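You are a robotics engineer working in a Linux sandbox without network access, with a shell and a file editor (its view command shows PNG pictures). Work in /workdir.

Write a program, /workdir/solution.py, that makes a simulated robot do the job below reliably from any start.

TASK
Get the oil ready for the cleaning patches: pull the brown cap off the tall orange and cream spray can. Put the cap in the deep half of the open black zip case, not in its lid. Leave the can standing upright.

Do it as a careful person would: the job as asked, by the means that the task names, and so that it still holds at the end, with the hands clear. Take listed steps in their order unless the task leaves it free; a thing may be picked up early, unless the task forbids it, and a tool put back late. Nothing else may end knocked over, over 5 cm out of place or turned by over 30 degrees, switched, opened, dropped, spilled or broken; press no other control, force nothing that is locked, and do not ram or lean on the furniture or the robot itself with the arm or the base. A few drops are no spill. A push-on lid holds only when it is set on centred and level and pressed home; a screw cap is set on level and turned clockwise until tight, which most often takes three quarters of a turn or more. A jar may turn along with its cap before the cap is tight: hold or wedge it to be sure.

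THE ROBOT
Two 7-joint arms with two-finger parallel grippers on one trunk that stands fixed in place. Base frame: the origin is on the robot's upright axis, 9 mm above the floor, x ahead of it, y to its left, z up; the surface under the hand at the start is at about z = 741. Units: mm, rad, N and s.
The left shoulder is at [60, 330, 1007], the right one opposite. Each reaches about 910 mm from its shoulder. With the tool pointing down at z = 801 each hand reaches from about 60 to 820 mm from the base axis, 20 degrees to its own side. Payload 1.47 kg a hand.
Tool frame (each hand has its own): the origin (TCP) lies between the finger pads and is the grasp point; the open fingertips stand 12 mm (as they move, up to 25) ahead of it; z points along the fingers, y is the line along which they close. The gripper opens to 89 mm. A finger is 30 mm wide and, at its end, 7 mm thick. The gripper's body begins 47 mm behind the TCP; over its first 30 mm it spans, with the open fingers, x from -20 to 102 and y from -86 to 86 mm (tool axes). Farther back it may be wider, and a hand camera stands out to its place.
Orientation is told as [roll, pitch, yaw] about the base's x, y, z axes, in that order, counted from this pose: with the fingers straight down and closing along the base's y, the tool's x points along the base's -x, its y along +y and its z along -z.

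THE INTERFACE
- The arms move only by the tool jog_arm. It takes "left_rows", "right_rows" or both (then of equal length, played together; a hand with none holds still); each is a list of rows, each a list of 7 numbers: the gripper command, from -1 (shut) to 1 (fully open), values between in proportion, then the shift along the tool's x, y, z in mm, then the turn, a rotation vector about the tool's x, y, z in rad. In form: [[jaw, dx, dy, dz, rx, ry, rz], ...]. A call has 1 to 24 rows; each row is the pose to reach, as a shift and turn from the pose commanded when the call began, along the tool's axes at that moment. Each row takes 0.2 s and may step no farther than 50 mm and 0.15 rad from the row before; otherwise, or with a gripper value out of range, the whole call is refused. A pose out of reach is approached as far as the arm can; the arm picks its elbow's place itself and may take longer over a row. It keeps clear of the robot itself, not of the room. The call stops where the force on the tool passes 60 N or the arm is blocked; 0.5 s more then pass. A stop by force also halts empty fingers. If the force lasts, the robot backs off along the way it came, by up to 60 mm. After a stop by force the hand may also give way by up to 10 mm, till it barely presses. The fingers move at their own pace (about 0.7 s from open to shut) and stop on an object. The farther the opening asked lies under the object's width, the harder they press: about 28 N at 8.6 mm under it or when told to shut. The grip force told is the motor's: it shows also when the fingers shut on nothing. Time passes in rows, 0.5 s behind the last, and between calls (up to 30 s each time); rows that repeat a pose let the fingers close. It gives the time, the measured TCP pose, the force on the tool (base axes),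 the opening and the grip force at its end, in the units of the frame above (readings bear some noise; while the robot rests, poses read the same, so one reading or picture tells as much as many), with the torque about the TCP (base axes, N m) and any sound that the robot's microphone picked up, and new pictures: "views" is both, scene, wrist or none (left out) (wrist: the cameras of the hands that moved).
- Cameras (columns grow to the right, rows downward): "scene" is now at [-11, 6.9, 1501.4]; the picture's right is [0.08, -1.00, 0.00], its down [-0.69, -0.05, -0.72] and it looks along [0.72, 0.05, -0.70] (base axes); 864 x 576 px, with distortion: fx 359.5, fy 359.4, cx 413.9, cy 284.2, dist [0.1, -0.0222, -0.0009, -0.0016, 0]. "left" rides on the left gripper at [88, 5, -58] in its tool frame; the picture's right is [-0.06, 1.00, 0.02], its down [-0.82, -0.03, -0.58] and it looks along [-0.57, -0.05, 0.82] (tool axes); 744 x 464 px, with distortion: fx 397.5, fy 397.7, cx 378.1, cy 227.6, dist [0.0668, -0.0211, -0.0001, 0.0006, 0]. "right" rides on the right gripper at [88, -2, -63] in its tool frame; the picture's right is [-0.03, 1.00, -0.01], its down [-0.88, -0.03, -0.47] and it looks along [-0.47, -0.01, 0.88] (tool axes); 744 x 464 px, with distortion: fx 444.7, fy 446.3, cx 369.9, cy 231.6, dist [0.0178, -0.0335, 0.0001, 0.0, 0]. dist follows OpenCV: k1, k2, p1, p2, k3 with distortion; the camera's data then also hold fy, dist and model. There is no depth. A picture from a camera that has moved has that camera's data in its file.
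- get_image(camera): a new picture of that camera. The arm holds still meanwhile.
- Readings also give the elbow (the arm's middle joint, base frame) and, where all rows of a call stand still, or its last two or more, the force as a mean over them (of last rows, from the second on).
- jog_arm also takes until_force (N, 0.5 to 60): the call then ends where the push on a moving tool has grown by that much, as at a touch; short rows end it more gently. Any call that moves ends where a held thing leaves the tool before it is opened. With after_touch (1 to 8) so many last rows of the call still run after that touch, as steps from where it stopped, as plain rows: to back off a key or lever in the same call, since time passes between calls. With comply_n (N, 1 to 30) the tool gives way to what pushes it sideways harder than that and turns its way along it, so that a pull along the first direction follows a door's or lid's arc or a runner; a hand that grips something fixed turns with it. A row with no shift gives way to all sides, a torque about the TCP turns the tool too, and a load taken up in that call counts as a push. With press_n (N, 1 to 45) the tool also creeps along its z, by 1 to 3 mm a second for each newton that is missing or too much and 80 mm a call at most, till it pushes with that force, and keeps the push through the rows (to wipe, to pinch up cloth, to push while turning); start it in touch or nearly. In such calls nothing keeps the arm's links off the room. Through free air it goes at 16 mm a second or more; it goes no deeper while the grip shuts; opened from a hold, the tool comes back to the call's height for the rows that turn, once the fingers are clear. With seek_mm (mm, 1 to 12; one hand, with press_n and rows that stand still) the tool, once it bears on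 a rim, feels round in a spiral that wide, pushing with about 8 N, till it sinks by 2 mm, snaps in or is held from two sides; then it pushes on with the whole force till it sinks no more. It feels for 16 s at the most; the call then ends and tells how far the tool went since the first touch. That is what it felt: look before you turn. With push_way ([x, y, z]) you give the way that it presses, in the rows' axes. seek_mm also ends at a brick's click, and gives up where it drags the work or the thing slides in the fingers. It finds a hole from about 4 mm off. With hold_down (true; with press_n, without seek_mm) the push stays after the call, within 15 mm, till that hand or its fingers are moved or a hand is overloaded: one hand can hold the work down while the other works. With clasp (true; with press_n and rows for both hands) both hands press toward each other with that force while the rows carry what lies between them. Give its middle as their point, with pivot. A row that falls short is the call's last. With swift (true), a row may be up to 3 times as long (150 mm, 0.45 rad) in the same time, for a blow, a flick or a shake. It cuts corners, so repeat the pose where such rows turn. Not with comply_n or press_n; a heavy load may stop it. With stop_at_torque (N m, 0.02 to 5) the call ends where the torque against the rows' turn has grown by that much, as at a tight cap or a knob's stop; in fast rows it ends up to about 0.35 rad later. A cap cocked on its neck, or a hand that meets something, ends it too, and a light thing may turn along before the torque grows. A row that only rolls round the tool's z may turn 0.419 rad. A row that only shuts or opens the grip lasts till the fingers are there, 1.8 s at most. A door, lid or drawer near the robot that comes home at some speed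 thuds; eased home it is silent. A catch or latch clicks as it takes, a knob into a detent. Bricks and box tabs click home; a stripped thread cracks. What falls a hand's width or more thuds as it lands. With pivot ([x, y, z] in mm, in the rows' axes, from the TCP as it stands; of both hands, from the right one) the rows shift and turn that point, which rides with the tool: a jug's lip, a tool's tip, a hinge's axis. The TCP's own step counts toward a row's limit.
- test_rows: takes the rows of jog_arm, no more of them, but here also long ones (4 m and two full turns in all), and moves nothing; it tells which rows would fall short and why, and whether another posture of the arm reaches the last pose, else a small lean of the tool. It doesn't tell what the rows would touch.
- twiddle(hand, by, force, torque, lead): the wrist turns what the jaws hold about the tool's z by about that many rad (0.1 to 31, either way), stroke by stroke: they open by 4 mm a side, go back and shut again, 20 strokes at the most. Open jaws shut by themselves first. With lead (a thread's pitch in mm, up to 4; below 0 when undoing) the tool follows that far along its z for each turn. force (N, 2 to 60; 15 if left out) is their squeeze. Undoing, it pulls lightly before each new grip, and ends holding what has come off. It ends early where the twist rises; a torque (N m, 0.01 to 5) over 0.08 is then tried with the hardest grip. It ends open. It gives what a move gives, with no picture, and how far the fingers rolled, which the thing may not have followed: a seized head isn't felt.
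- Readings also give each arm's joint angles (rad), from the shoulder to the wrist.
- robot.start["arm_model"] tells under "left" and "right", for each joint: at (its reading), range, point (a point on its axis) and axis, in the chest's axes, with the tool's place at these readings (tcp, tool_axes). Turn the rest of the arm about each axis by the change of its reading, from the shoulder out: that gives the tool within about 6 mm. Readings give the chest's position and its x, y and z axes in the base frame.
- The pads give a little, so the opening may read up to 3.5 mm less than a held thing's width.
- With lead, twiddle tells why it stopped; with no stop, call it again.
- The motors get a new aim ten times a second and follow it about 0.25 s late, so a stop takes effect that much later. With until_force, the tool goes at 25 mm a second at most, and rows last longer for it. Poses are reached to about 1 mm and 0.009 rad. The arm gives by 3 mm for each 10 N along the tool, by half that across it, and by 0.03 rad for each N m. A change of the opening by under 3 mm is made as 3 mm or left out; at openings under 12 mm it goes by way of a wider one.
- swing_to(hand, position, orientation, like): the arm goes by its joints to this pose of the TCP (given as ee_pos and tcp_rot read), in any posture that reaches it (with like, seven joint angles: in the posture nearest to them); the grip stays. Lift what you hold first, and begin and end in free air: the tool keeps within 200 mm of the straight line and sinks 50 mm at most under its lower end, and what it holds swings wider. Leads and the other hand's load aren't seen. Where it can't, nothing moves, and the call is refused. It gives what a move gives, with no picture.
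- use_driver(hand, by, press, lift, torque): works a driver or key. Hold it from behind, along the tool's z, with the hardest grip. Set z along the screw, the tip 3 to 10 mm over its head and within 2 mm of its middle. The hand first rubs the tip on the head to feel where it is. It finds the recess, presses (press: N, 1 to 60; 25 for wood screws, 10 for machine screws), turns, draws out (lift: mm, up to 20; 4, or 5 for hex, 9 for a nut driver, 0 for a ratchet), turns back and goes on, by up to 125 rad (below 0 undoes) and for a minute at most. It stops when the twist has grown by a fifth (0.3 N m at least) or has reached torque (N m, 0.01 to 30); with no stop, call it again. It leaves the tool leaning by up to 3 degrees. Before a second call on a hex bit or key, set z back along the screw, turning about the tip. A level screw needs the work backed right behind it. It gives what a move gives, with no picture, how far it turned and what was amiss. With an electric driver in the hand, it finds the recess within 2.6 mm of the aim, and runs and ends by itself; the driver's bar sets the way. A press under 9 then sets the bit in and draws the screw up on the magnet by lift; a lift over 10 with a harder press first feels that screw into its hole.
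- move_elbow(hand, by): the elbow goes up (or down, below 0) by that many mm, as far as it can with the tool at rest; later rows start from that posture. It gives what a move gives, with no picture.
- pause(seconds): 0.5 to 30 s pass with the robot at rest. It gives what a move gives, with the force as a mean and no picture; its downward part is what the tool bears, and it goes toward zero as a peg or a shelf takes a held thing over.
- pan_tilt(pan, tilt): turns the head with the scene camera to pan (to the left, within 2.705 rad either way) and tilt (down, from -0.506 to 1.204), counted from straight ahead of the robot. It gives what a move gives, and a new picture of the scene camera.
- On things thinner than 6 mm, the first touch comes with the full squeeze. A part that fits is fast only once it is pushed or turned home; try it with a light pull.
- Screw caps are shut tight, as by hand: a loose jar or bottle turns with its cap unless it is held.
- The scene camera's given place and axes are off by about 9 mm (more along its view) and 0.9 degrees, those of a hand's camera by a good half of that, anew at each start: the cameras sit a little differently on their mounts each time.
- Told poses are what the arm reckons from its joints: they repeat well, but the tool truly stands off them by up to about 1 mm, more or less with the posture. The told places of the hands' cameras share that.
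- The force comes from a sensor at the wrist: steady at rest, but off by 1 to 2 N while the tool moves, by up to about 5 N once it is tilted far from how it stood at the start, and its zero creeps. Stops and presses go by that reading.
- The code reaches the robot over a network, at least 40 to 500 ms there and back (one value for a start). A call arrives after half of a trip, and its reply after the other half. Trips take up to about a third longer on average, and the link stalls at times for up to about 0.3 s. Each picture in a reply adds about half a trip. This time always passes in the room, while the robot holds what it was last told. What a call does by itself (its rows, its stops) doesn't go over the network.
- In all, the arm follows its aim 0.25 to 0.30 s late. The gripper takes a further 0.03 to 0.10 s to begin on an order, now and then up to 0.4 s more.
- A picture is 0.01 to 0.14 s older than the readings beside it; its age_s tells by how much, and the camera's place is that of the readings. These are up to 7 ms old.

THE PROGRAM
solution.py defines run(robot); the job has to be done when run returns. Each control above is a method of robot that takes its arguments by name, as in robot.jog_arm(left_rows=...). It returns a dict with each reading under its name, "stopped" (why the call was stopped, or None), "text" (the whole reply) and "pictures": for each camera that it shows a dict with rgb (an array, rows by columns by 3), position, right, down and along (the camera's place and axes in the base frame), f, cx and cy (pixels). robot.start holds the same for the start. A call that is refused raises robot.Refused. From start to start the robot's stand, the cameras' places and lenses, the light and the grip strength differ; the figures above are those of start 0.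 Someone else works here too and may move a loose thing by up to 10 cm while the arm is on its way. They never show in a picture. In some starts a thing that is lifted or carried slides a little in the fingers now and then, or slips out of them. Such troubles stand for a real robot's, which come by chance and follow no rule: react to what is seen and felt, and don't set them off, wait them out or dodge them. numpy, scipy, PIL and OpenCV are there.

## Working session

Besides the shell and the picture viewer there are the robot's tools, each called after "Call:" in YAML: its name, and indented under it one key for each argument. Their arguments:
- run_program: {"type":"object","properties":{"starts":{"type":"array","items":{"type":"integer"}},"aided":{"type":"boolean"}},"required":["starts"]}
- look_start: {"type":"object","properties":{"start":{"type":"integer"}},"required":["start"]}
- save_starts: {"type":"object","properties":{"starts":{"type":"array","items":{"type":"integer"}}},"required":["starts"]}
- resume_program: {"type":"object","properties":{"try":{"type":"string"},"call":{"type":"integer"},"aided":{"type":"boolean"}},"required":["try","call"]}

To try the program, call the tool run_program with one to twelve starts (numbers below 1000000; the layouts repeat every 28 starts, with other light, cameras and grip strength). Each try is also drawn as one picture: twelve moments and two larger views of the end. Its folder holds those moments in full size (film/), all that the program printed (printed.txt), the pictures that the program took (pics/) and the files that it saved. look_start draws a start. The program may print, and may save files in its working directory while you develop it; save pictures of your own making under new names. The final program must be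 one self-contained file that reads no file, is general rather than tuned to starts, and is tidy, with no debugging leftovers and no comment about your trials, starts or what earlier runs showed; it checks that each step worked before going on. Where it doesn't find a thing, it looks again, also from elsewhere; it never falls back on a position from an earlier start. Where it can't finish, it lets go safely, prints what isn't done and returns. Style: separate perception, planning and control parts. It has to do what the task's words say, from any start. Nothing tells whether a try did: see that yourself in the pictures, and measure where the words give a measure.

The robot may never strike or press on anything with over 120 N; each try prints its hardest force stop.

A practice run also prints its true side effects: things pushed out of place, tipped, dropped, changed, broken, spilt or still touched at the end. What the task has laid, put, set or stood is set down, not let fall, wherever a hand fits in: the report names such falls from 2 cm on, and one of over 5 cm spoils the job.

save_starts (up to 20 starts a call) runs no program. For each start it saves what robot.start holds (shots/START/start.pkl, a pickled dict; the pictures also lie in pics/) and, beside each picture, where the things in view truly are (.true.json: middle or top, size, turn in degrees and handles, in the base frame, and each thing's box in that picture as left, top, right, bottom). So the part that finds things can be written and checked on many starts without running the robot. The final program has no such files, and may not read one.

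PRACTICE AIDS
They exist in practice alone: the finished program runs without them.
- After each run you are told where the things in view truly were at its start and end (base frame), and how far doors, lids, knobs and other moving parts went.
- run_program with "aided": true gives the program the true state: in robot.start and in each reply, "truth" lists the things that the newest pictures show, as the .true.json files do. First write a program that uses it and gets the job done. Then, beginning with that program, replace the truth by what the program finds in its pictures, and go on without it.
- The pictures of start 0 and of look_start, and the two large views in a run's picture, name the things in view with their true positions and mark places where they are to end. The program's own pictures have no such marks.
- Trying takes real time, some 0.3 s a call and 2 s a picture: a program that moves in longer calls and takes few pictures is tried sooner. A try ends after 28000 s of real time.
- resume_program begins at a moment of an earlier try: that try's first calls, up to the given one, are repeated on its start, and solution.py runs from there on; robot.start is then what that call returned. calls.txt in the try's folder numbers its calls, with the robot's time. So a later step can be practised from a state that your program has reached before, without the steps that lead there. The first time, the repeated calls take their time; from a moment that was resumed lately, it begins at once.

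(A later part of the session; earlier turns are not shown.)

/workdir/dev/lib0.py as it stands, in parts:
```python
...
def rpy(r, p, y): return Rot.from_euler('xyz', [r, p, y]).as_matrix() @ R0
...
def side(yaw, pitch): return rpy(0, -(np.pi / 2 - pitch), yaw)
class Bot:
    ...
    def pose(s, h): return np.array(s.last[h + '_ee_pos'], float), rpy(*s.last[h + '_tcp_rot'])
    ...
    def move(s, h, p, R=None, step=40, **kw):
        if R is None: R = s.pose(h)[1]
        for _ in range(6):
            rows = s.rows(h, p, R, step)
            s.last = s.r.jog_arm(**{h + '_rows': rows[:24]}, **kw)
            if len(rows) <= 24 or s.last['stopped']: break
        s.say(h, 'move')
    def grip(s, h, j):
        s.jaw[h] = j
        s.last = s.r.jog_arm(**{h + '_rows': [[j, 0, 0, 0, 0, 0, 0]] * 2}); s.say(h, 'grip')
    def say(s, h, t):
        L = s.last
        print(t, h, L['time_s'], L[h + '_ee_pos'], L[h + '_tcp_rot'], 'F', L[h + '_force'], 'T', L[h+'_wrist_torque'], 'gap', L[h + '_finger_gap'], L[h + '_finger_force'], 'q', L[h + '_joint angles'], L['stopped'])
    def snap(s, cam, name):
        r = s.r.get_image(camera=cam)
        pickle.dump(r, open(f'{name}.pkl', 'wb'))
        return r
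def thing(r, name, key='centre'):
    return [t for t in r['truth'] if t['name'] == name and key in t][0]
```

Call:
run_program:
  starts: [3]
  aided: true

```text
start 3: the program ran to its end; ended at 84 s after 48 calls; force stops 0; side effects: none; picture: runs/004_start3/film.png
truly, at the start (base frame, mm): gun oil can middle [933.0, -218.0, 819.0], turned -104.0 degrees; cleaning kit case top [431.0, 275.0, 749.0], turned -94.0 degrees; patch tin lid middle [407.0, 260.0, 771.0], turned -96.0 degrees; kit case lid middle [421.0, 118.0, 765.0], turned to 189.6 degrees (shut 0.0, open 200.0); lid middle [469.0, 240.0, 761.0], turned 174.0 degrees; patch tin middle [407.0, 260.0, 761.0], turned -96.0 degrees; cleaning kit case middle [430.0, 271.0, 768.0], turned -94.0 degrees; small oil bottle middle [471.0, 276.0, 762.0], turned 174.0 degrees; muzzle guide middle [420.0, 318.0, 761.0], turned -86.0 degrees; kit case zip middle [391.0, 362.0, 783.0], slid to -0.0 (shut 0.0, open 92.0); rifle trigger middle [610.0, 243.0, 778.0], turned to -0.0 degrees (shut 0.0, open 10.0); air rifle middle [595.0, 323.0, 782.0], turned -65.0 degrees; instruction card middle [540.0, 365.0, 775.0], its own corners [[490.0, 422.0, 745.0], [533.0, 291.0, 745.0], [589.0, 309.0, 805.0], [547.0, 440.0, 805.0]], 78% lying open; safety catch middle [679.0, 228.0, 809.0], slid to -4.0 (shut -4.0, open 4.0); gun cleaning mat middle [637.0, 216.0, 741.0], its own corners [[372.0, 735.0, 728.0], [625.0, -368.0, 743.0], [996.0, -263.0, 743.0], [643.0, 689.0, 725.0]], 100% lying open; scope zoom ring middle [720.0, 278.0, 828.0], turned to 0.0 degrees (shut 0.0, open 90.0)
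truly, at the end (base frame, mm): gun oil can middle [934.0, -220.0, 819.0], turned -104.0 degrees; cleaning kit case top [431.0, 275.0, 749.0], turned -94.0 degrees; gun oil can button middle [934.0, -220.0, 903.0], slid to -0.0 (shut 0.0, open 3.0); empty rifle magazine middle [879.0, -202.0, 759.0], turned -110.0 degrees; gun oil can cap middle [409.0, 260.0, 799.0], turned -111.0 degrees; patch tin lid middle [407.0, 260.0, 771.0], turned -96.0 degrees; kit case zip middle [391.0, 362.0, 783.0], slid to 0.0 (shut 0.0, open 92.0); cleaning kit case middle [431.0, 271.0, 768.0], turned -94.0 degrees; patch tin middle [407.0, 260.0, 761.0], turned -96.0 degrees; muzzle guide middle [420.0, 319.0, 761.0], turned -86.0 degrees; lid middle [469.0, 240.0, 762.0], turned 176.0 degrees; small oil bottle middle [472.0, 277.0, 762.0], turned 176.0 degrees; clear pump cover middle [1021.0, -120.0, 757.0], turned -96.0 degrees; kit case lid middle [422.0, 118.0, 765.0], turned to 189.6 degrees (shut 0.0, open 200.0); instruction card middle [540.0, 365.0, 775.0], its own corners [[490.0, 422.0, 745.0], [533.0, 290.0, 745.0], [589.0, 309.0, 805.0], [547.0, 440.0, 805.0]], 79% lying open; rifle trigger middle [610.0, 243.0, 778.0], turned to -0.0 degrees (shut 0.0, open 10.0)
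truly, parts that move: kit case lid turns from 0 (shut) to 200 (open) degrees: 189.6 at the start, 189.6 to 189.6 on the way, 189.6 at the end; kit case zip slides from 0 (shut) to 92 (open) mm: -0 at the start, -0 to -0 on the way, 0 at the end; rifle trigger turns from 0 (shut) to 10 (open) degrees: -0 at the start, -0 to -0 on the way, -0 at the end; safety catch slides from -4 (shut) to 4 (open) mm: -4 at the start, -4 to -4 on the way, -4 at the end; scope zoom ring turns from 0 (shut) to 90 (open) degrees: 0 at the start, 0 to 0 on the way, 0 at the end; eyepiece ring turns from -90 (shut) to 90 (open) degrees: -0 at the start, -0 to -0 on the way, -0 at the end; gun oil can button slides from 0 (shut) to 3 (open) mm: -0 at the start, -0 to -0 on the way, -0 at the end; elevation dial turns from -90 (shut) to 90 (open) degrees: -0 at the start, -0 to -0 on the way, -0 at the end
 [407.0, 259.9, 806.2] [0.0, 0.003, -3.14] F [0.3, 0.0, 0.8] T [0.05, 0.03, 0.0] gap 52.4 28.1 q [0.908, -0.096, -0.724, 2.658, -0.122, 0.557, 0.293] stopped in row 13 (left hand): the force on the tool changed by as much as was asked; the commanded pose now lies on the row's line, as far along as the tool got
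time_s: 61.4
left_ee_pos: [407.0, 259.9, 806.2]
left_tcp_rot: [0.0, 0.003, -3.14]
left_force: [0.3, 0.0, 0.8]
left_wrist_torque: [0.05, 0.03, 0.0]
left_finger_gap: 52.4
left_finger_force: 28.1
left_joint angles: [0.908, -0.096, -0.724, 2.658, -0.122, 0.557, 0.293]
left_elbow: [94.0, 342.9, 1302.1]
r
grip left 62.9 [407.3, 259.9, 806.2] [-0.002, -0.005, -3.14] F [0.2, -0.2, -0.1] T [0.02, 0.02, 0.0] gap 64.4 0.1 q [0.911, -0.089, -0.726, 2.649, -0.11, 0.567, 0.283] None
move left 64.8 [406.5, 259.3, 906.4] [0.0, 0.003, -3.14] F [0.0, -0.3, -0.2] T [0.04, -0.01, -0.01] gap 64.4 0.0 q [0.819, -0.382, -0.597, 2.541, -0.265, 0.935, 0.417] None
   truth gun oil can cap [409.0, 260.0, 799.0] -111.0 0
   truth patch tin lid [407.0, 260.0, 771.0] -96.0 0
move left 66.8 [407.0, 260.5, 1025.2] [0.0, 0.005, -3.14] F [0.3, 0.1, 0.2] T [-0.03, 0.04, 0.0] gap 64.4 0.0 q [0.822, -0.501, -0.51, 2.281, -0.246, 1.311, 0.433] None
move right 72.2 [932.9, -216.5, 914.2] [-0.002, -0.998, 0.129] F [-0.9, -0.5, -1.9] T [0.03, -0.11, 0.04] gap 52.4 28.2 q [-0.072, 1.241, 0.4, 0.777, -0.848, 0.202, -2.658] None
move right 74.5 [932.7, -219.4, 859.4] [0.0, -0.995, 0.127] F [-0.6, -0.6, -1.9] T [0.02, -0.09, 0.05] gap 52.4 28.2 q [-0.052, 1.356, 0.36, 0.707, -0.855, 0.145, -2.639] None
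move right 77.2 [933.3, -218.9, 844.8] [0.0, -0.996, 0.127] F [-1.0, -0.4, 0.0] T [0.02, -0.11, 0.03] gap 52.4 28.3 q [-0.042, 1.405, 0.36, 0.66, -0.848, 0.14, -2.653] stopped in row 9 (right hand): the force on the tool changed by as much as was asked; the commanded pose now lies on the row's line, as far along as the tool got
grip right 78.8 [933.3, -219.0, 844.6] [0.0, -0.995, 0.128] F [-0.8, -0.4, 0.0] T [0.01, -0.09, 0.03] gap 88.5 0.1 q [-0.042, 1.405, 0.36, 0.66, -0.848, 0.14, -2.653] None
move right 80.6 [873.1, -225.4, 853.6] [0.001, -0.996, 0.125] F [-0.5, 0.1, 0.0] T [-0.02, -0.06, -0.02] gap 88.5 0.0 q [0.122, 1.054, -0.185, 1.194, -1.0, -0.202, -2.066] None
move right 83.0 [784.6, -237.4, 883.5] [0.003, -0.993, 0.128] F [-1.0, -0.4, 0.0] T [0.01, -0.1, 0.03] gap 88.5 0.1 q [0.545, 0.843, -0.728, 1.735, -0.791, -0.531, -2.028] None
   truth gun oil can [934.0, -220.0, 819.0] -104.0 0
```

```bash
cd /workdir/runs/004_start3; head -56 printed.txt | cut -c1-215 | sed 's/ T \[[^]]*\]//; s/, /,/g'; cat > /workdir/dev/mont.py <<'EOF'
import sys,pickle
from PIL import Image
out,cols,w=sys.argv[1],int(sys.argv[2]),int(sys.argv[3]); f=sys.argv[4:]
h=int(w*464/744)
W=Image.new('RGB',(w*cols,h*((len(f)+cols-1)//cols)))
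for j,x in enumerate(f):
    if x.endswith('.pkl'):
        im=Image.fromarray(list(pickle.load(open(x,'rb'))['pictures'].values())[0]['rgb'])
    else: im=Image.open(x)
    W.paste(im.resize((w,h)),((j%cols)*w,(j//cols)*h))
W.save(out)
EOF
python3 /workdir/dev/mont.py /workdir/pics/v.png 3 520 b3.pkl b4.pkl b5.pkl c1.pkl c2.pkl s1.pkl c3.pkl s2.pkl c4.pkl c5.pkl c6.pkl b6.pkl
```

```text
move right 2.9 [685.1,-250.3,913.9] [0.009,-0.993,0.117] F [-1.1,-0.5,0.3] gap 88.8 0.0 q [0.737,0.525,-0.803,2.239,-0.539,-0.602,-2.423] None
   truth gun oil can [933.0,-218.0,819.0] -104.0 0
move right 5.1 [823.9,-231.5,869.0] [-0.01,-0.998,0.14] F [-0.6,-0.4,-0.1] gap 88.8 0.0 q [0.344,0.895,-0.459,1.562,-0.71,-0.398,-2.217] None
   truth gun oil can [933.0,-218.0,819.0] -104.0 0
move right 7.0 [878.7,-225.2,844.0] [0.005,-0.991,0.12] F [-1.0,-0.2,-0.4] gap 88.8 0.0 q [0.11,1.084,-0.145,1.187,-0.838,-0.188,-2.246] None
   truth gun oil can [933.0,-218.0,819.0] -104.0 0
move right 9.3 [932.6,-217.7,844.3] [0.002,-0.997,0.125] F [-0.7,0.1,-0.2] gap 88.8 0.0 q [-0.024,1.389,0.307,0.681,-0.785,0.119,-2.662] None
grip right 11.6 [932.5,-217.7,844.5] [0.0,-0.998,0.128] F [-0.8,-0.6,-0.1] gap 52.4 27.6 q [-0.024,1.388,0.302,0.682,-0.787,0.117,-2.66] None
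   truth gun oil can [933.0,-218.0,819.0] -104.0 0
move right 14.0 [932.8,-217.9,914.3] [0.0,-0.997,0.128] F [-0.8,-0.4,-2.4] gap 52.4 28.1 q [-0.058,1.23,0.36,0.789,-0.778,0.188,-2.69] None
move right 18.4 [500.5,-130.0,914.7] [-0.002,-0.993,0.7] F [-1.0,-1.2,-1.5] gap 52.4 27.7 q [0.435,0.133,-0.342,2.705,-0.789,-0.78,-2.841] None
   truth gun oil can [501.0,-130.0,889.0] -72.0 0
move left 23.0 [420.3,100.2,1089.5] [-0.002,-0.003,2.002] F [0.0,0.0,0.0] gap 88.8 0.1 q [1.005,-0.187,-0.387,1.873,-0.075,1.442,-0.508] None
move left 26.9 [480.0,-30.4,1075.6] [-0.002,-0.005,-2.44] F [0.1,-0.3,-0.3] gap 88.8 0.1 q [1.058,0.298,-0.438,1.381,0.129,1.494,1.328] None
move left 29.2 [499.5,-129.7,1054.5] [0.005,0.0,-2.445] F [0.2,0.0,-0.1] gap 88.8 0.1 q [0.99,0.677,-0.367,0.862,0.227,1.628,1.41] None
   truth gun oil can [501.0,-130.0,889.0] -72.0 0
   truth gun oil can cap [502.0,-130.0,969.0] -72.0 0
move left 31.9 [499.6,-129.5,976.1] [0.003,0.0,-2.445] F [0.1,-0.1,0.5] gap 88.8 0.0 q [1.04,0.62,-0.361,1.187,0.213,1.367,1.395] None
grip left 34.0 [499.8,-130.6,977.2] [0.003,0.005,-2.445] F [1.4,-1.8,0.3] gap 52.4 27.9 q [1.042,0.623,-0.363,1.18,0.209,1.37,1.398] None
 right 34.0 [499.8,-129.8,914.7] [-0.003,-0.991,0.702] F [-2.4,0.8,-2.0] gap 52.4 27.7 q [0.435,0.131,-0.342,2.707,-0.785,-0.78,-2.845] None
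pull left 36.0 [500.2,-130.5,978.5] [0.003,0.005,-2.445] F [1.7,-2.2,-2.1] gap 52.4 27.7 q [1.04,0.627,-0.361,1.171,0.208,1.375,1.398] None
      R [500.2,-129.8,915.7] [-2.6,1.4,0.1]
pull left 37.5 [500.2,-130.3,979.3] [0.003,0.005,-2.445] F [1.9,-2.5,-4.0] gap 52.4 27.8 q [1.038,0.625,-0.361,1.169,0.208,1.377,1.398] None
      R [500.6,-129.5,916.9] [-2.3,1.9,2.1]
pull left 39.8 [499.5,-130.6,984.5] [0.001,0.005,-2.445] F [-0.2,-0.1,0.0] gap 52.4 27.5 q [1.037,0.627,-0.361,1.152,0.208,1.395,1.4] None
      R [500.4,-130.5,914.7] [-0.7,-0.8,-1.9]
pull left 41.3 [499.5,-130.6,987.8] [0.001,0.005,-2.445] F [0.1,0.0,-0.2] gap 52.4 28.0 q [1.035,0.627,-0.361,1.143,0.208,1.403,1.401] None
      R [500.5,-130.5,914.7] [-0.8,-1.0,-2.0]
pull left 42.8 [499.6,-130.4,990.6] [0.001,0.005,-2.445] F [-0.2,-0.3,-0.3] gap 52.4 27.5 q [1.033,0.627,-0.361,1.133,0.206,1.412,1.401] None
      R [500.5,-130.5,914.7] [-0.7,-0.9,-1.9]
pull left 44.4 [499.6,-130.3,993.9] [0.001,0.005,-2.445] F [-0.3,-0.1,-0.4] gap 52.4 27.2 q [1.031,0.628,-0.36,1.124,0.206,1.422,1.401] None
      R [500.5,-130.5,914.7] [-0.8,-0.8,-2.0]
pull left 45.9 [499.6,-130.3,997.0] [0.001,0.005,-2.445] F [0.1,0.2,-0.2] gap 52.4 28.4 q [1.031,0.628,-0.36,1.114,0.206,1.431,1.403] None
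      R [500.5,-130.5,914.7] [-0.7,-0.7,-2.1]
pull left 47.4 [499.6,-130.3,999.8] [0.001,0.005,-2.445] F [0.2,0.1,-0.2] gap 52.4 27.3 q [1.03,0.628,-0.36,1.105,0.206,1.44,1.403] None
      R [500.5,-130.5,914.6] [-0.7,-0.9,-2.0]
move left 49.7 [500.5,-130.2,1054.2] [-0.004,-0.002,-2.445] F [0.1,0.3,0.0] gap 52.4 28.3 q [0.969,0.698,-0.342,0.824,0.22,1.651,1.415] None
   truth gun oil can [501.0,-131.0,890.0] -72.0 0
   truth gun oil can cap [502.0,-129.0,1047.0] -72.0 1
move left 53.6 [446.8,260.4,1074.9] [0.003,-0.005,-3.14] F [0.0,-0.4,-0.1] gap 52.4 27.8 q [0.908,-0.361,-0.606,2.021,-0.199,1.429,0.363] None
move left 55.5 [448.5,260.6,905.7] [0.0,0.005,-3.14] F [-0.1,-0.3,-0.3] gap 52.4 27.7 q [0.864,-0.222,-0.668,2.414,-0.175,0.906,0.318] None
   truth gun oil can cap [450.0,260.0,899.0] -111.0 0
   truth patch tin lid [407.0,260.0,771.0] -96.0 0
move left 57.5 [406.2,260.3,836.3] [0.0,0.003,3.135] F [0.2,0.0,-0.3] gap 52.4 28.3 q [0.883,-0.211,-0.702,2.635,-0.218,0.675,0.356] None
move left 61.4 [407.0,259.9,806.2] [0.0,0.003,-3.14] F [0.3,0.0,0.8] gap 52.4 28.1 q [0.908,-0.096,-0.724,2.658,-0.122,0.557,0.293] stopped in row 13 (left hand): the force on the too
time_s: 61.4
left_ee_pos: [407.0,259.9,806.2]
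left_tcp_rot: [0.0,0.003,-3.14]
left_force: [0.3,0.0,0.8]
left_wrist_torque: [0.05,0.03,0.0]
left_finger_gap: 52.4
left_finger_force: 28.1
left_joint angles: [0.908,-0.096,-0.724,2.658,-0.122,0.557,0.293]
left_elbow: [94.0,342.9,1302.1]
r
grip left 62.9 [407.3,259.9,806.2] [-0.002,-0.005,-3.14] F [0.2,-0.2,-0.1] gap 64.4 0.1 q [0.911,-0.089,-0.726,2.649,-0.11,0.567,0.283] None
```

View /workdir/pics/v.png

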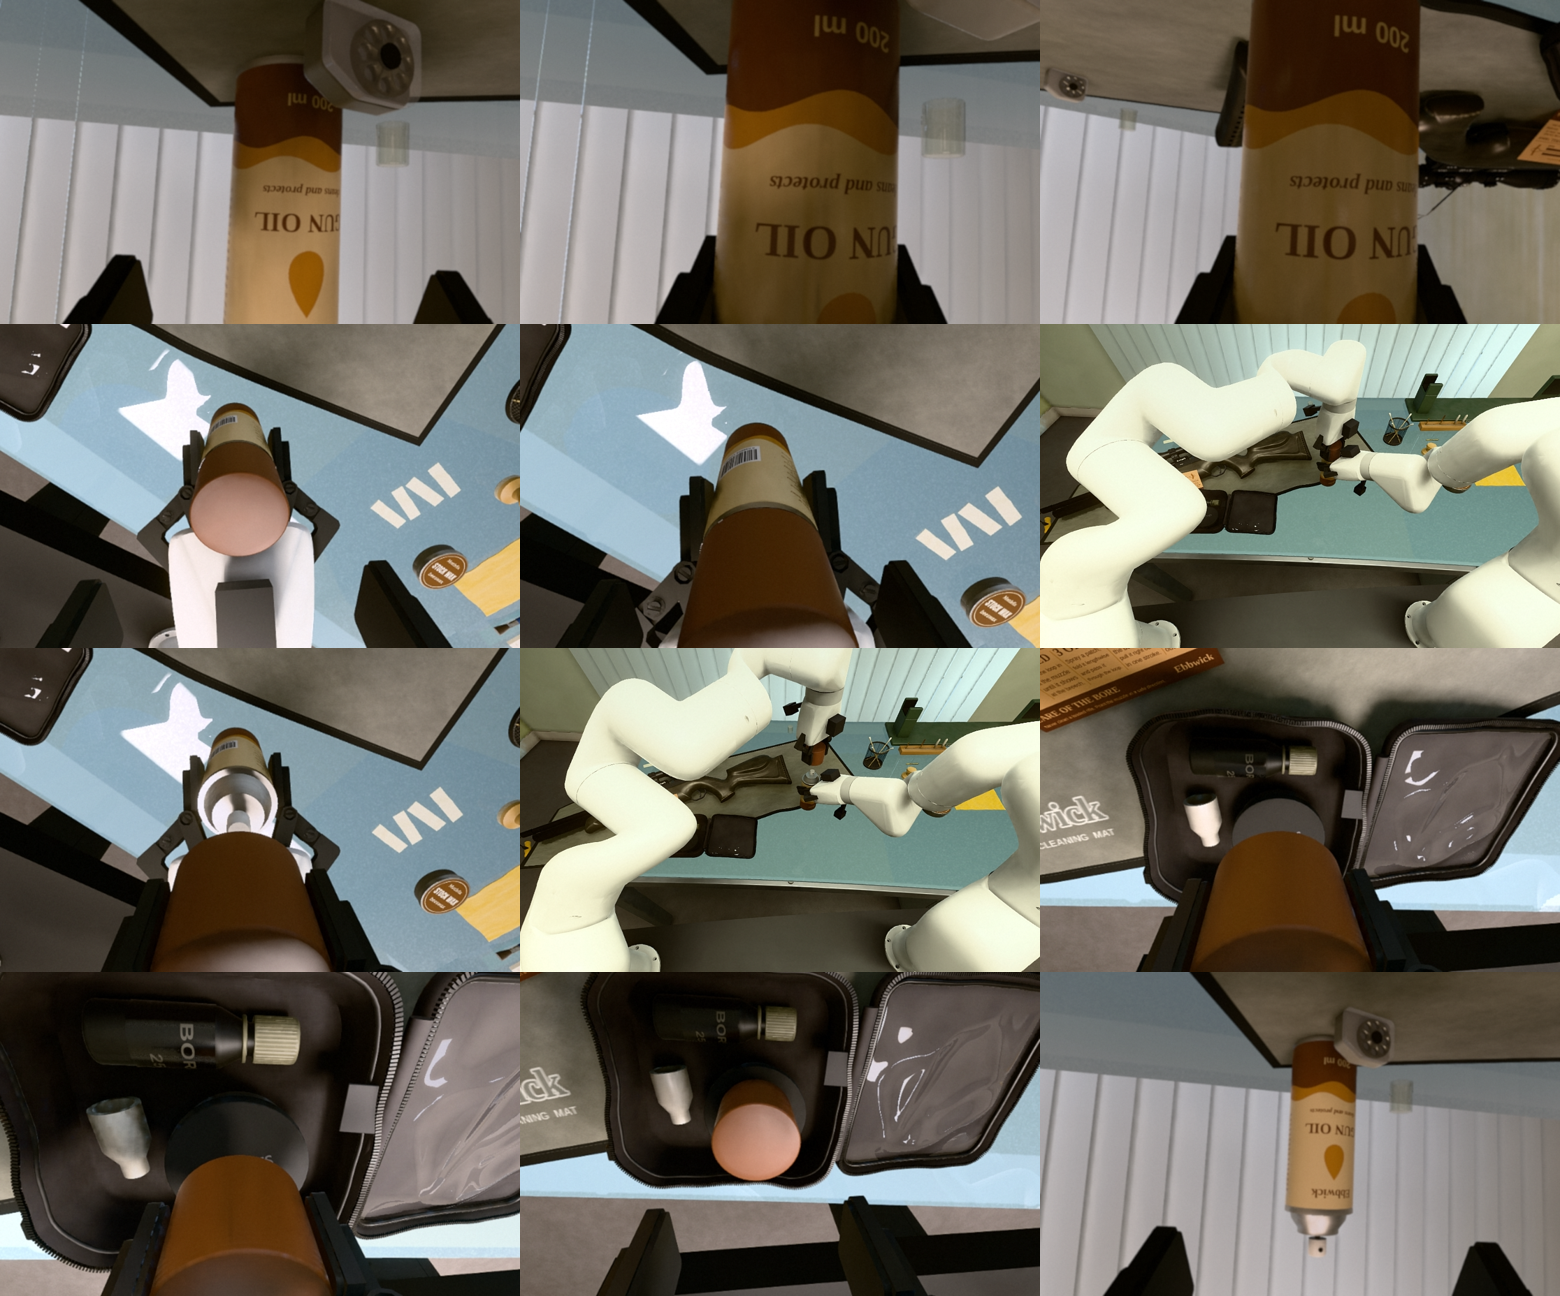

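```bash
cd /workdir; python3 - <<'EOF'
s=open('dev/lib0.py').read()
s=s.replace("""L[h + '_joint angles'], L['stopped'])""","""L[h + '_joint angles'], L['stopped'], file=LOG)
        for k in L:
            if 'sound' in k or 'heard' in k: print('   SOUND', k, L[k], file=LOG)
        tell(L, 'gun oil can', 'gun oil can cap', 'patch tin lid')""")
s+='''
LOG = open('log.txt', 'w', buffering=1)
def tell(r, *names):
    print('   truth', [(t['name'][-7:], t['centre'], t.get('yaw'), t.get('tilt')) for t in r.get('truth', []) if t['name'] in names and 'centre' in t], file=LOG)
'''
open('dev/lib0.py','w').write(s)
EOF
cat > dev/e3.py <<'EOF'
def run(robot):
    b = Bot(robot)
    Z = np.array([0, 0, 1.]); P = np.radians(33)
    def getcan(r):
        c = thing(r, 'gun oil can'); can = np.array([*c['centre'][:2], c['foot_top_z'][0]])
        yaw = np.arctan2(can[1] + 330, can[0] - 60)
        return can, np.array([np.cos(yaw), np.sin(yaw), 0]), side(yaw, P)
    def lost(h):
        if b.last[h + '_finger_gap'] < 45 or (b.last['stopped'] and 'force' not in b.last['stopped']):
            print('LOST', h, b.last['stopped']); print(b.last['text'], file=LOG)
            b.snap('scene', 'x1'); b.snap(h, 'x2')
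            b.last = robot.pause(seconds=3); b.say(h, 'pause')
            p, R = b.pose(h); b.move(h, p + 150 * Z - [80, 0, 0])
            b.snap('scene', 'x3'); b.snap(h, 'x4'); b.last = robot.pause(seconds=3); b.say(h, 'pause')
            return True
    can, u, R = getcan(robot.start)
    tin = thing(robot.start, 'patch tin lid')
    b.move('left', [330, 480, 1090], rpy(0, 0, 1.6))
    b.move('right', [430, -520, 1060], side(0, 1.1))
    r = robot.pan_tilt(pan=0, tilt=0.85); pickle.dump(r, open('s0.pkl', 'wb'))
    can, u, R = getcan(r)
    b.move('right', can - 260 * u + 170 * Z, R)
    can, u, R = getcan(b.snap('right', 'b1'))
    for k in range(3):
        b.move('right', can - 130 * u + 135 * Z, R)
        c2, u, R = getcan(b.snap('right', 'b2'))
        if np.linalg.norm(c2 - can) > 3: print('moved at b2', c2 - can); can = c2; continue
        b.move('right', can - 55 * u + 100 * Z, R)
        c2, u, R = getcan(b.snap('right', 'b3'))
        if np.linalg.norm(c2 - can) > 3: print('moved at b3', c2 - can); can = c2; continue
        break
    b.move('right', can + 100 * Z, R, step=15)
    b.grip('right', -1)
    b.snap('right', 'b4')
    if lost('right'): return
    b.move('right', can + 170 * Z, R, step=15)
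    if lost('right'): return
    W = np.array([500, -130, can[2] + 170]); wy = np.radians(40)
    b.move('right', W, side(wy, P), step=25)
    if lost('right'): return
    b.snap('right', 'b5')
    RL = rpy(0, 0, wy + np.pi)
    b.move('left', W + 160 * Z + [-20, 100, 0], RL)
    b.move('left', W + 140 * Z, RL)
    r = b.snap('left', 'c1')
    cap = thing(r, 'gun oil can cap'); top = np.array([*cap['centre'][:2], cap['foot_top_z'][1]])
    b.move('left', top - 14 * Z, RL, step=15)
    b.grip('left', -1)
    for k in range(1, 15):
        b.last = robot.jog_arm(left_rows=[[-1, 0, 0, -3, 0, 0, 0]] * 2); b.say('left', 'pull')
        if k > 1 and b.last['left_force'][2] > -1: break
        f = b.last['left_force'][2]
    print('pull', f, 'grip', b.last['left_finger_force'])
    b.move('left', top + 60 * Z, RL, step=8)
    if lost('left'): return
    b.snap('left', 'c3')
    b.snap('scene', 's2')
    t = np.array([*tin['centre'][:2], tin['foot_top_z'][1]])
    b.move('left', t + [-20, -30, 230], rpy(0, 0.35, np.pi))
    if lost('left'): return
    tin = thing(b.snap('left', 'd1'), 'patch tin lid'); t = np.array([*tin['centre'][:2], tin['foot_top_z'][1]])
    RL = rpy(0, 0, np.pi)
    b.move('left', t + [-10, 0, 130], RL)
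    if lost('left'): return
    tin = thing(b.snap('left', 'd2'), 'patch tin lid'); t = np.array([*tin['centre'][:2], tin['foot_top_z'][1]])
    b.move('left', t + [6, 3, 65], RL)
    if lost('left'): return
    b.snap('left', 'd3')
    b.move('left', t + [6, 3, 15], RL, step=3, until_force=3)
    b.grip('left', 0.45)
    b.move('left', t + [6, 3, 130], RL, step=20)
    b.snap('left', 'd4')
    b.move('left', t + [0, 0, 250], RL)
    if lost('right'): return
    b.move('right', can + 170 * Z, R, step=25)
    if lost('right'): return
    b.move('right', can + 125 * Z, R, step=25)
    b.snap('right', 'b7')
    b.move('right', can + 85 * Z, R, step=2.5, until_force=3)
    b.grip('right', 1)
    b.move('right', can - 60 * u + 110 * Z, R, step=15)
    b.move('right', can - 150 * u + 140 * Z, R)
    b.snap('right', 'b6')
EOF
cat dev/lib0.py dev/e3.py > solution.py
```

```text
(no output)
```

Call:
run_program:
  starts: [0,1,2,4,5,6,7,8,9,10,11,12]
  aided: true

```text
start 0: the program ran to its end; ended at 83 s after 44 calls; force stops 0; side effects: none; picture: runs/005_start0/film.png
truly, at the start (base frame, mm): gun oil can middle [901.0, -243.0, 819.0], turned -102.0 degrees; cleaning kit case top [379.0, 230.0, 749.0], turned -92.0 degrees; kit case lid middle [376.0, 72.0, 765.0], turned to 189.6 degrees (shut 0.0, open 200.0); patch tin lid middle [357.0, 213.0, 772.0], turned -94.0 degrees; lid middle [418.0, 196.0, 762.0], turned 176.0 degrees; patch tin middle [357.0, 213.0, 761.0], turned -94.0 degrees; cleaning kit case middle [379.0, 225.0, 769.0], turned -92.0 degrees; small oil bottle middle [420.0, 232.0, 762.0], turned 176.0 degrees; muzzle guide middle [367.0, 272.0, 761.0], turned -84.0 degrees; kit case zip middle [336.0, 314.0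, 784.0], slid to -0.0 (shut 0.0, open 92.0); rifle trigger middle [560.0, 205.0, 779.0], turned to -0.0 degrees (shut 0.0, open 10.0); air rifle middle [541.0, 284.0, 783.0], turned -63.0 degrees; safety catch middle [629.0, 192.0, 809.0], slid to -4.0 (shut -4.0, open 4.0); instruction card middle [485.0, 324.0, 775.0], its own corners [[433.0, 379.0, 746.0], [481.0, 249.0, 745.0], [536.0, 270.0, 805.0], [489.0, 399.0, 805.0]], 79% lying open; gun cleaning mat middle [588.0, 179.0, 742.0], its own corners [[302.0, 686.0, 728.0], [600.0, -405.0, 743.0], [966.0, -285.0, 743.0], [574.0, 652.0, 725.0]], 100% lying open; scope zoom ring middle [668.0, 244.0, 828.0], turned to 0.0 degrees (shut 0.0, open 90.0)
truly, at the end (base frame, mm): gun oil can middle [902.0, -243.0, 819.0], turned -101.0 degrees; cleaning kit case top [380.0, 229.0, 749.0], turned -92.0 degrees; gun oil can button middle [902.0, -243.0, 903.0], slid to -0.0 (shut 0.0, open 3.0); empty rifle magazine middle [847.0, -229.0, 758.0], turned -108.0 degrees; gun oil can cap middle [364.0, 215.0, 799.0], turned -108.0 degrees; patch tin lid middle [357.0, 213.0, 772.0], turned -94.0 degrees; kit case zip middle [337.0, 314.0, 784.0], slid to 0.0 (shut 0.0, open 92.0); cleaning kit case middle [380.0, 225.0, 769.0], turned -92.0 degrees; patch tin middle [357.0, 213.0, 761.0], turned -94.0 degrees; muzzle guide middle [368.0, 272.0, 762.0], turned -84.0 degrees; lid middle [419.0, 195.0, 762.0], turned 176.0 degrees; small oil bottle middle [421.0, 232.0, 762.0], turned 176.0 degrees; swab pot middle [794.0, -523.0, 792.0], turned -86.0 degrees; clear pump cover middle [985.0, -140.0, 758.0], turned -94.0 degrees; long cotton swab middle [792.0, -533.0, 809.0], turned 143.0 degrees; kit case lid middle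 [376.0, 72.0, 765.0], turned to 189.6 degrees (shut 0.0, open 200.0)
truly, parts that move: kit case lid turns from 0 (shut) to 200 (open) degrees: 189.6 at the start, 189.5 to 189.6 on the way, 189.6 at the end; kit case zip slides from 0 (shut) to 92 (open) mm: -0 at the start, -0 to -0 on the way, 0 at the end; rifle trigger turns from 0 (shut) to 10 (open) degrees: -0 at the start, -0 to -0 on the way, -0 at the end; safety catch slides from -4 (shut) to 4 (open) mm: -4 at the start, -4 to -4 on the way, -4 at the end; scope zoom ring turns from 0 (shut) to 90 (open) degrees: 0 at the start, 0 to 0 on the way, 0 at the end; scope objective lens turns from 0 (shut) to 96 (open) degrees: 48 at the start, 48 to 48 on the way, 48 at the end; eyepiece ring turns from -90 (shut) to 90 (open) degrees: -0 at the start, -0 to -0 on the way, -0 at the end; gun oil can button slides from 0 (shut) to 3 (open) mm: -0 at the start, -0 to -0 on the way, -0 at the end
pull 0.4 grip 27.8

start 1: the program ran to its end; ended at 73 s after 44 calls; force stops 0; side effects: none; picture: runs/005_start1/film.png
truly, at the start (base frame, mm): gun oil can middle [910.0, -331.0, 819.0], turned -104.0 degrees; cleaning kit case top [410.0, 164.0, 749.0], turned -94.0 degrees; patch tin lid middle [386.0, 148.0, 772.0], turned -96.0 degrees; lid middle [448.0, 128.0, 762.0], turned 174.0 degrees; small oil bottle middle [450.0, 164.0, 762.0], turned 174.0 degrees; cleaning kit case middle [409.0, 159.0, 769.0], turned -94.0 degrees; patch tin middle [386.0, 148.0, 761.0], turned -96.0 degrees; muzzle guide middle [399.0, 207.0, 761.0], turned -86.0 degrees; rifle trigger middle [589.0, 131.0, 779.0], turned to -0.0 degrees (shut 0.0, open 10.0); kit case lid middle [400.0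, 6.0, 765.0], turned to 189.6 degrees (shut 0.0, open 200.0); kit case zip middle [370.0, 250.0, 784.0], slid to 0.0 (shut 0.0, open 92.0); air rifle middle [574.0, 211.0, 783.0], turned -65.0 degrees; instruction card middle [519.0, 253.0, 775.0], its own corners [[470.0, 310.0, 746.0], [512.0, 179.0, 745.0], [568.0, 197.0, 806.0], [527.0, 328.0, 805.0]], 79% lying open; safety catch middle [658.0, 115.0, 809.0], slid to -4.0 (shut -4.0, open 4.0); scope zoom ring middle [699.0, 165.0, 828.0], turned to 0.0 degrees (shut 0.0, open 90.0); gun cleaning mat middle [616.0, 103.0, 742.0], its own corners [[353.0, 623.0, 728.0], [602.0, -480.0, 743.0], [973.0, -376.0, 743.0], [623.0, 577.0, 725.0]], 100% lying open
truly, at the end (base frame, mm): gun oil can middle [910.0, -329.0, 819.0], turned -99.0 degrees; cleaning kit case top [412.0, 163.0, 749.0], turned -95.0 degrees; gun oil can button middle [910.0, -329.0, 903.0], slid to -0.0 (shut 0.0, open 3.0); empty rifle magazine middle [857.0, -315.0, 759.0], turned -110.0 degrees; gun oil can cap middle [392.0, 151.0, 799.0], turned -103.0 degrees; patch tin lid middle [388.0, 148.0, 772.0], turned -96.0 degrees; kit case zip middle [373.0, 250.0, 784.0], slid to 0.0 (shut 0.0, open 92.0); cleaning kit case middle [411.0, 159.0, 769.0], turned -95.0 degrees; patch tin middle [388.0, 148.0, 761.0], turned -96.0 degrees; muzzle guide middle [402.0, 207.0, 762.0], turned -87.0 degrees; lid middle [449.0, 128.0, 763.0], turned 175.0 degrees; small oil bottle middle [452.0, 164.0, 763.0], turned 175.0 degrees; long cotton swab middle [688.0, -584.0, 806.0], turned 78.0 degrees; swab pot middle [698.0, -582.0, 790.0], turned -151.0 degrees; clear pump cover middle [999.0, -233.0, 758.0], turned -96.0 degrees; long cotton swab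 middle [694.0, -593.0, 806.0], turned 165.0 degrees
truly, parts that move: rifle trigger turns from 0 (shut) to 10 (open) degrees: -0 at the start, -0 to -0 on the way, -0 at the end; kit case lid turns from 0 (shut) to 200 (open) degrees: 189.6 at the start, 189.1 to 189.6 on the way, 189.6 at the end; kit case zip slides from 0 (shut) to 92 (open) mm: 0 at the start, 0 to 0 on the way, 0 at the end; safety catch slides from -4 (shut) to 4 (open) mm: -4 at the start, -4 to -4 on the way, -4 at the end; scope zoom ring turns from 0 (shut) to 90 (open) degrees: 0 at the start, 0 to 0 on the way, 0 at the end; scope objective lens turns from 0 (shut) to 96 (open) degrees: 48 at the start, 48 to 48 on the way, 48 at the end; eyepiece ring turns from -90 (shut) to 90 (open) degrees: -0 at the start, -0 to -0 on the way, -0 at the end; gun oil can button slides from 0 (shut) to 3 (open) mm: -0 at the start, -0 to -0 on the way, -0 at the end
pull -0.1 grip 27.2

start 2: the program ran to its end; ended at 75 s after 44 calls; force stops 0; side effects: none; picture: runs/005_start2/film.png
truly, at the start (base frame, mm): gun oil can middle [915.0, -233.0, 833.0], turned -105.0 degrees; cleaning kit case top [419.0, 266.0, 763.0], turned -95.0 degrees; kit case lid middle [407.0, 109.0, 779.0], turned to 189.6 degrees (shut 0.0, open 200.0); patch tin lid middle [396.0, 251.0, 785.0], turned -97.0 degrees; lid middle [456.0, 230.0, 776.0], turned 173.0 degrees; patch tin middle [396.0, 251.0, 775.0], turned -97.0 degrees; cleaning kit case middle [419.0, 262.0, 782.0], turned -95.0 degrees; small oil bottle middle [460.0, 267.0, 776.0], turned 173.0 degrees; muzzle guide middle [409.0, 310.0, 775.0], turned -87.0 degrees; kit case zip middle [380.0, 353.0, 797.0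], slid to -0.0 (shut 0.0, open 92.0); rifle trigger middle [598.0, 232.0, 792.0], turned to -0.0 degrees (shut 0.0, open 10.0); air rifle middle [584.0, 312.0, 796.0], turned -66.0 degrees; safety catch middle [666.0, 216.0, 823.0], slid to -4.0 (shut -4.0, open 4.0); instruction card middle [529.0, 355.0, 789.0], its own corners [[481.0, 412.0, 759.0], [522.0, 281.0, 759.0], [578.0, 298.0, 819.0], [537.0, 430.0, 819.0]], 79% lying open; gun cleaning mat middle [624.0, 204.0, 755.0], its own corners [[366.0, 727.0, 741.0], [606.0, -379.0, 757.0], [978.0, -279.0, 757.0], [636.0, 677.0, 738.0]], 100% lying open
truly, at the end (base frame, mm): gun oil can middle [915.0, -233.0, 833.0], turned -105.0 degrees; cleaning kit case top [420.0, 266.0, 763.0], turned -95.0 degrees; gun oil can button middle [916.0, -232.0, 917.0], slid to -0.0 (shut 0.0, open 3.0); empty rifle magazine middle [862.0, -216.0, 772.0], turned -111.0 degrees; gun oil can cap middle [401.0, 254.0, 813.0], turned -112.0 degrees; swab pot middle [731.0, -457.0, 800.0], turned -114.0 degrees; patch tin lid middle [396.0, 251.0, 785.0], turned -97.0 degrees; kit case zip middle [381.0, 353.0, 797.0], slid to 0.0 (shut 0.0, open 92.0); cleaning kit case middle [419.0, 262.0, 782.0], turned -95.0 degrees; patch tin middle [396.0, 251.0, 775.0], turned -97.0 degrees; lid middle [458.0, 231.0, 776.0], turned 173.0 degrees; muzzle guide middle [410.0, 310.0, 775.0], turned -87.0 degrees; small oil bottle middle [461.0, 267.0, 776.0], turned 173.0 degrees; clear pump cover middle [1005.0, -135.0, 772.0], turned -97.0 degrees; kit case lid middle [408.0, 109.0, 779.0], turned to 189.6 degrees (shut 0.0, open 200.0); instruction card middle [529.0, 355.0, 789.0], its own corners [[481.0, 412.0, 759.0], [522.0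, 280.0, 759.0], [578.0, 298.0, 819.0], [537.0, 430.0, 819.0]], 79% lying open
truly, parts that move: kit case lid turns from 0 (shut) to 200 (open) degrees: 189.6 at the start, 189.6 to 189.6 on the way, 189.6 at the end; kit case zip slides from 0 (shut) to 92 (open) mm: -0 at the start, -0 to -0 on the way, 0 at the end; rifle trigger turns from 0 (shut) to 10 (open) degrees: -0 at the start, -0 to -0 on the way, -0 at the end; safety catch slides from -4 (shut) to 4 (open) mm: -4 at the start, -4 to -4 on the way, -4 at the end; scope objective lens turns from 0 (shut) to 96 (open) degrees: 48 at the start, 48 to 48 on the way, 48 at the end; eyepiece ring turns from -90 (shut) to 90 (open) degrees: -0 at the start, -0 to -0 on the way, -0 at the end; gun oil can button slides from 0 (shut) to 3 (open) mm: -0 at the start, -0 to -0 on the way, -0 at the end
pull -4.2 grip 27.8

start 4: the program ran to its end; ended at 63 s after 44 calls; force stops 0; side effects: none; picture: runs/005_start4/film.png
truly, at the start (base frame, mm): gun oil can middle [883.0, -62.0, 819.0], turned -98.0 degrees; cleaning kit case top [330.0, 374.0, 749.0], turned -88.0 degrees; kit case lid middle [337.0, 216.0, 765.0], turned to 189.6 degrees (shut 0.0, open 200.0); lid middle [371.0, 343.0, 762.0], turned -180.0 degrees; safety catch middle [582.0, 354.0, 810.0], slid to -4.0 (shut -4.0, open 4.0); rifle trigger middle [512.0, 361.0, 779.0], turned to -0.0 degrees (shut 0.0, open 10.0); air rifle middle [488.0, 440.0, 783.0], turned -59.0 degrees; patch tin lid middle [308.0, 356.0, 772.0], turned -90.0 degrees; small oil bottle middle [370.0, 379.0, 762.0], turned -180.0 degrees; cleaning kit case middle [330.0, 370.0, 769.0], turned -88.0 degrees; patch tin middle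 [308.0, 356.0, 761.0], turned -90.0 degrees; eyepiece ring middle [655.0, 344.0, 833.0], turned to -0.0 degrees (shut -90.0, open 90.0); gun cleaning mat middle [541.0, 337.0, 742.0], its own corners [[222.0, 825.0, 728.0], [593.0, -244.0, 743.0], [950.0, -99.0, 743.0], [495.0, 808.0, 725.0]], 100% lying open; scope zoom ring middle [617.0, 408.0, 829.0], turned to 0.0 degrees (shut 0.0, open 90.0); muzzle guide middle [315.0, 416.0, 761.0], turned -80.0 degrees; instruction card middle [429.0, 476.0, 776.0], its own corners [[373.0, 526.0, 746.0], [430.0, 401.0, 746.0], [484.0, 425.0, 806.0], [428.0, 551.0, 805.0]], 79% lying open
truly, at the end (base frame, mm): gun oil can middle [883.0, -63.0, 819.0], turned -99.0 degrees; cleaning kit case top [331.0, 374.0, 749.0], turned -88.0 degrees; gun oil can button middle [883.0, -63.0, 904.0], slid to -0.0 (shut 0.0, open 3.0); empty rifle magazine middle [827.0, -51.0, 758.0], turned -104.0 degrees; gun oil can cap middle [314.0, 359.0, 800.0], turned -117.0 degrees; lab beaker middle [658.0, -320.0, 789.0], turned -43.0 degrees; patch tin lid middle [309.0, 357.0, 772.0], turned -90.0 degrees; kit case zip middle [282.0, 456.0, 784.0], slid to 0.0 (shut 0.0, open 92.0); cleaning kit case middle [331.0, 370.0, 769.0], turned -88.0 degrees; patch tin middle [309.0, 357.0, 761.0], turned -90.0 degrees; muzzle guide middle [316.0, 416.0, 762.0], turned -80.0 degrees; lid middle [372.0, 343.0, 763.0], turned -178.0 degrees; small oil bottle middle [371.0, 380.0, 763.0], turned -178.0 degrees; clear pump cover middle [960.0, 46.0, 758.0], turned -90.0 degrees; kit case lid middle [338.0, 217.0, 765.0], turned to 189.6 degrees (shut 0.0, open 200.0); cleaning patch middle [594.0, -326.0, 742.0], its own corners [[583.0, -291.0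, 741.0], [586.0, -362.0, 743.0], [604.0, -362.0, 742.0], [601.0, -291.0, 741.0]], 100% lying open
truly, parts that move: kit case lid turns from 0 (shut) to 200 (open) degrees: 189.6 at the start, 189.4 to 189.6 on the way, 189.6 at the end; safety catch slides from -4 (shut) to 4 (open) mm: -4 at the start, -4 to -4 on the way, -4 at the end; rifle trigger turns from 0 (shut) to 10 (open) degrees: -0 at the start, -0 to -0 on the way, -0 at the end; eyepiece ring turns from -90 (shut) to 90 (open) degrees: -0 at the start, -0 to -0 on the way, -0 at the end; scope zoom ring turns from 0 (shut) to 90 (open) degrees: 0 at the start, 0 to 0 on the way, 0 at the end; scope objective lens turns from 0 (shut) to 96 (open) degrees: 48 at the start, 48 to 48 on the way, 48 at the end; elevation dial turns from -90 (shut) to 90 (open) degrees: -0 at the start, -0 to -0 on the way, -0 at the end; windage dial turns from -90 (shut) to 90 (open) degrees: 0 at the start, 0 to 0 on the way, 0 at the end
pull -4.1 grip 20.3

start 5: the program ran to its end; ended at 70 s after 44 calls; force stops 0; side effects: none; picture: runs/005_start5/film.png
truly, at the start (base frame, mm): gun oil can middle [889.0, -284.0, 825.0], turned -102.0 degrees; cleaning kit case top [371.0, 194.0, 756.0], turned -92.0 degrees; kit case lid middle [367.0, 36.0, 772.0], turned to 189.6 degrees (shut 0.0, open 200.0); patch tin lid middle [349.0, 178.0, 778.0], turned -94.0 degrees; lid middle [410.0, 159.0, 768.0], turned 176.0 degrees; cleaning kit case middle [371.0, 189.0, 775.0], turned -92.0 degrees; patch tin middle [349.0, 178.0, 768.0], turned -94.0 degrees; small oil bottle middle [412.0, 196.0, 769.0], turned 176.0 degrees; cleaning patch middle [486.0, -506.0, 748.0], its own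 corners [[476.0, -471.0, 750.0], [479.0, -542.0, 748.0], [497.0, -541.0, 748.0], [493.0, -470.0, 748.0]], 100% lying open; cleaning patch middle [518.0, -512.0, 748.0], its own corners [[514.0, -475.0, 748.0], [503.0, -546.0, 748.0], [521.0, -549.0, 748.0], [532.0, -478.0, 749.0]], 100% lying open; muzzle guide middle [359.0, 236.0, 767.0], turned -84.0 degrees; rifle trigger middle [552.0, 167.0, 785.0], turned to -0.0 degrees (shut 0.0, open 10.0); air rifle middle [534.0, 247.0, 789.0], turned -63.0 degrees; cleaning patch middle [549.0, -518.0, 748.0], its own corners [[536.0, -484.0, 748.0], [544.0, -555.0, 748.0], [562.0, -552.0, 749.0], [554.0, -482.0, 748.0]], 100% lying open; safety catch middle [621.0, 154.0, 816.0], slid to -4.0 (shut -4.0, open 4.0); cleaning patch middle [581.0, -525.0, 748.0], its own corners [[573.0, -489.0, 748.0], [570.0, -560.0, 749.0], [588.0, -561.0, 748.0], [591.0, -490.0, 748.0]], 100% lying open
truly, at the end (base frame, mm): gun oil can middle [891.0, -284.0, 825.0], turned -96.0 degrees; cleaning kit case top [372.0, 193.0, 756.0], turned -93.0 degrees; gun oil can button middle [892.0, -284.0, 910.0], slid to -0.0 (shut 0.0, open 3.0); empty rifle magazine middle [835.0, -269.0, 766.0], turned -108.0 degrees; gun oil can cap middle [356.0, 181.0, 806.0], turned -100.0 degrees; patch tin lid middle [349.0, 177.0, 778.0], turned -95.0 degrees; kit case zip middle [329.0, 279.0, 790.0], slid to 0.0 (shut 0.0, open 92.0); cleaning kit case middle [371.0, 189.0, 775.0], turned -93.0 degrees; patch tin middle [349.0, 177.0, 768.0], turned -95.0 degrees; muzzle guide middle [360.0, 236.0, 768.0], turned -84.0 degrees; lid middle [411.0, 160.0, 769.0], turned 177.0 degrees; small oil bottle middle [412.0, 196.0, 769.0], turned 177.0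 degrees; clear pump cover middle [974.0, -182.0, 764.0], turned -94.0 degrees; swab pot middle [711.0, -567.0, 800.0], turned -102.0 degrees; long cotton swab middle [718.0, -577.0, 818.0], turned -146.0 degrees; kit case lid middle [367.0, 36.0, 772.0], turned to 189.6 degrees (shut 0.0, open 200.0)
truly, parts that move: kit case lid turns from 0 (shut) to 200 (open) degrees: 189.6 at the start, 189.6 to 189.6 on the way, 189.6 at the end; rifle trigger turns from 0 (shut) to 10 (open) degrees: -0 at the start, -0 to -0 on the way, -0 at the end; safety catch slides from -4 (shut) to 4 (open) mm: -4 at the start, -4 to -4 on the way, -4 at the end; scope objective lens turns from 0 (shut) to 96 (open) degrees: 48 at the start, 48 to 48 on the way, 48 at the end; eyepiece ring turns from -90 (shut) to 90 (open) degrees: -0 at the start, -0 to -0 on the way, -0 at the end; scope zoom ring turns from 0 (shut) to 90 (open) degrees: 0 at the start, 0 to 0 on the way, 0 at the end; gun oil can button slides from 0 (shut) to 3 (open) mm: -0 at the start, -0 to -0 on the way, -0 at the end; kit case zip slides from 0 (shut) to 92 (open) mm: -0 at the start, -0 to -0 on the way, 0 at the end
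pull -2.7 grip 28.0

start 6: the program ran to its end; ended at 71 s after 46 calls; force stops 0; side effects: none; picture: runs/005_start6/film.png
truly, at the start (base frame, mm): gun oil can middle [936.0, -269.0, 821.0], turned -104.0 degrees; cleaning kit case top [430.0, 220.0, 751.0], turned -94.0 degrees; kit case lid middle [421.0, 62.0, 767.0], turned to 189.6 degrees (shut 0.0, open 200.0); patch tin lid middle [407.0, 205.0, 773.0], turned -96.0 degrees; lid middle [468.0, 185.0, 763.0], turned 174.0 degrees; patch tin middle [407.0, 205.0, 763.0], turned -96.0 degrees; cleaning kit case middle [429.0, 215.0, 770.0], turned -94.0 degrees; small oil bottle middle [470.0, 221.0, 764.0], turned 174.0 degrees; muzzle guide middle [419.0, 263.0, 763.0], turned -86.0 degrees; kit case zip middle [389.0, 306.0, 785.0], slid to -0.0 (shut 0.0, open 92.0); rifle trigger middle [609.0, 189.0, 780.0], turned to -0.0 degrees (shut 0.0, open 10.0); air rifle middle [593.0, 269.0, 784.0], turned -65.0 degrees; safety catch middle [678.0, 175.0, 811.0], slid to -4.0 (shut -4.0, open 4.0); instruction card middle [538.0, 311.0, 777.0], its own corners [[488.0, 367.0, 747.0], [532.0, 236.0, 747.0], [588.0, 255.0, 807.0], [544.0, 386.0, 807.0]], 79% lying open; cleaning patch middle [528.0, -482.0, 743.0], its own corners [[518.0, -447.0, 745.0], [521.0, -518.0, 743.0], [539.0, -517.0, 743.0], [536.0, -446.0, 743.0]], 100% lying open
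truly, at the end (base frame, mm): gun oil can middle [936.0, -268.0, 821.0], turned -104.0 degrees; cleaning kit case top [431.0, 220.0, 751.0], turned -94.0 degrees; gun oil can button middle [936.0, -268.0, 905.0], slid to -0.0 (shut 0.0, open 3.0); empty rifle magazine middle [882.0, -253.0, 761.0], turned -110.0 degrees; gun oil can cap middle [415.0, 207.0, 801.0], turned -107.0 degrees; patch tin lid middle [407.0, 204.0, 773.0], turned -96.0 degrees; kit case zip middle [390.0, 306.0, 785.0], slid to 0.0 (shut 0.0, open 92.0); cleaning kit case middle [430.0, 215.0, 770.0], turned -94.0 degrees; patch tin middle [407.0, 204.0, 763.0], turned -96.0 degrees; muzzle guide middle [420.0, 263.0, 763.0], turned -86.0 degrees; lid middle [469.0, 185.0, 763.0], turned 174.0 degrees; small oil bottle middle [471.0, 221.0, 764.0], turned 174.0 degrees; long cotton swab middle [746.0, -545.0, 808.0], turned -137.0 degrees; swab pot middle [739.0, -537.0, 792.0], turned -93.0 degrees; clear pump cover middle [1023.0, -169.0, 759.0], turned -96.0 degrees; long cotton swab middle [735.0, -546.0, 808.0], turned 137.0 degrees
truly, parts that move: kit case lid turns from 0 (shut) to 200 (open) degrees: 189.6 at the start, 189.6 to 189.6 on the way, 189.6 at the end; kit case zip slides from 0 (shut) to 92 (open) mm: -0 at the start, -0 to -0 on the way, 0 at the end; rifle trigger turns from 0 (shut) to 10 (open) degrees: -0 at the start, -0 to -0 on the way, -0 at the end; safety catch slides from -4 (shut) to 4 (open) mm: -4 at the start, -4 to -4 on the way, -4 at the end; scope objective lens turns from 0 (shut) to 96 (open) degrees: 48 at the start, 48 to 48 on the way, 48 at the end; eyepiece ring turns from -90 (shut) to 90 (open) degrees: -0 at the start, -0 to -0 on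 the way, -0 at the end; gun oil can button slides from 0 (shut) to 3 (open) mm: -0 at the start, -0 to -0 on the way, -0 at the end
pull -12.2 grip 28.0

start 7: the program ran to its end; ended at 66 s after 44 calls; force stops 0; side effects: none; picture: runs/005_start7/film.png
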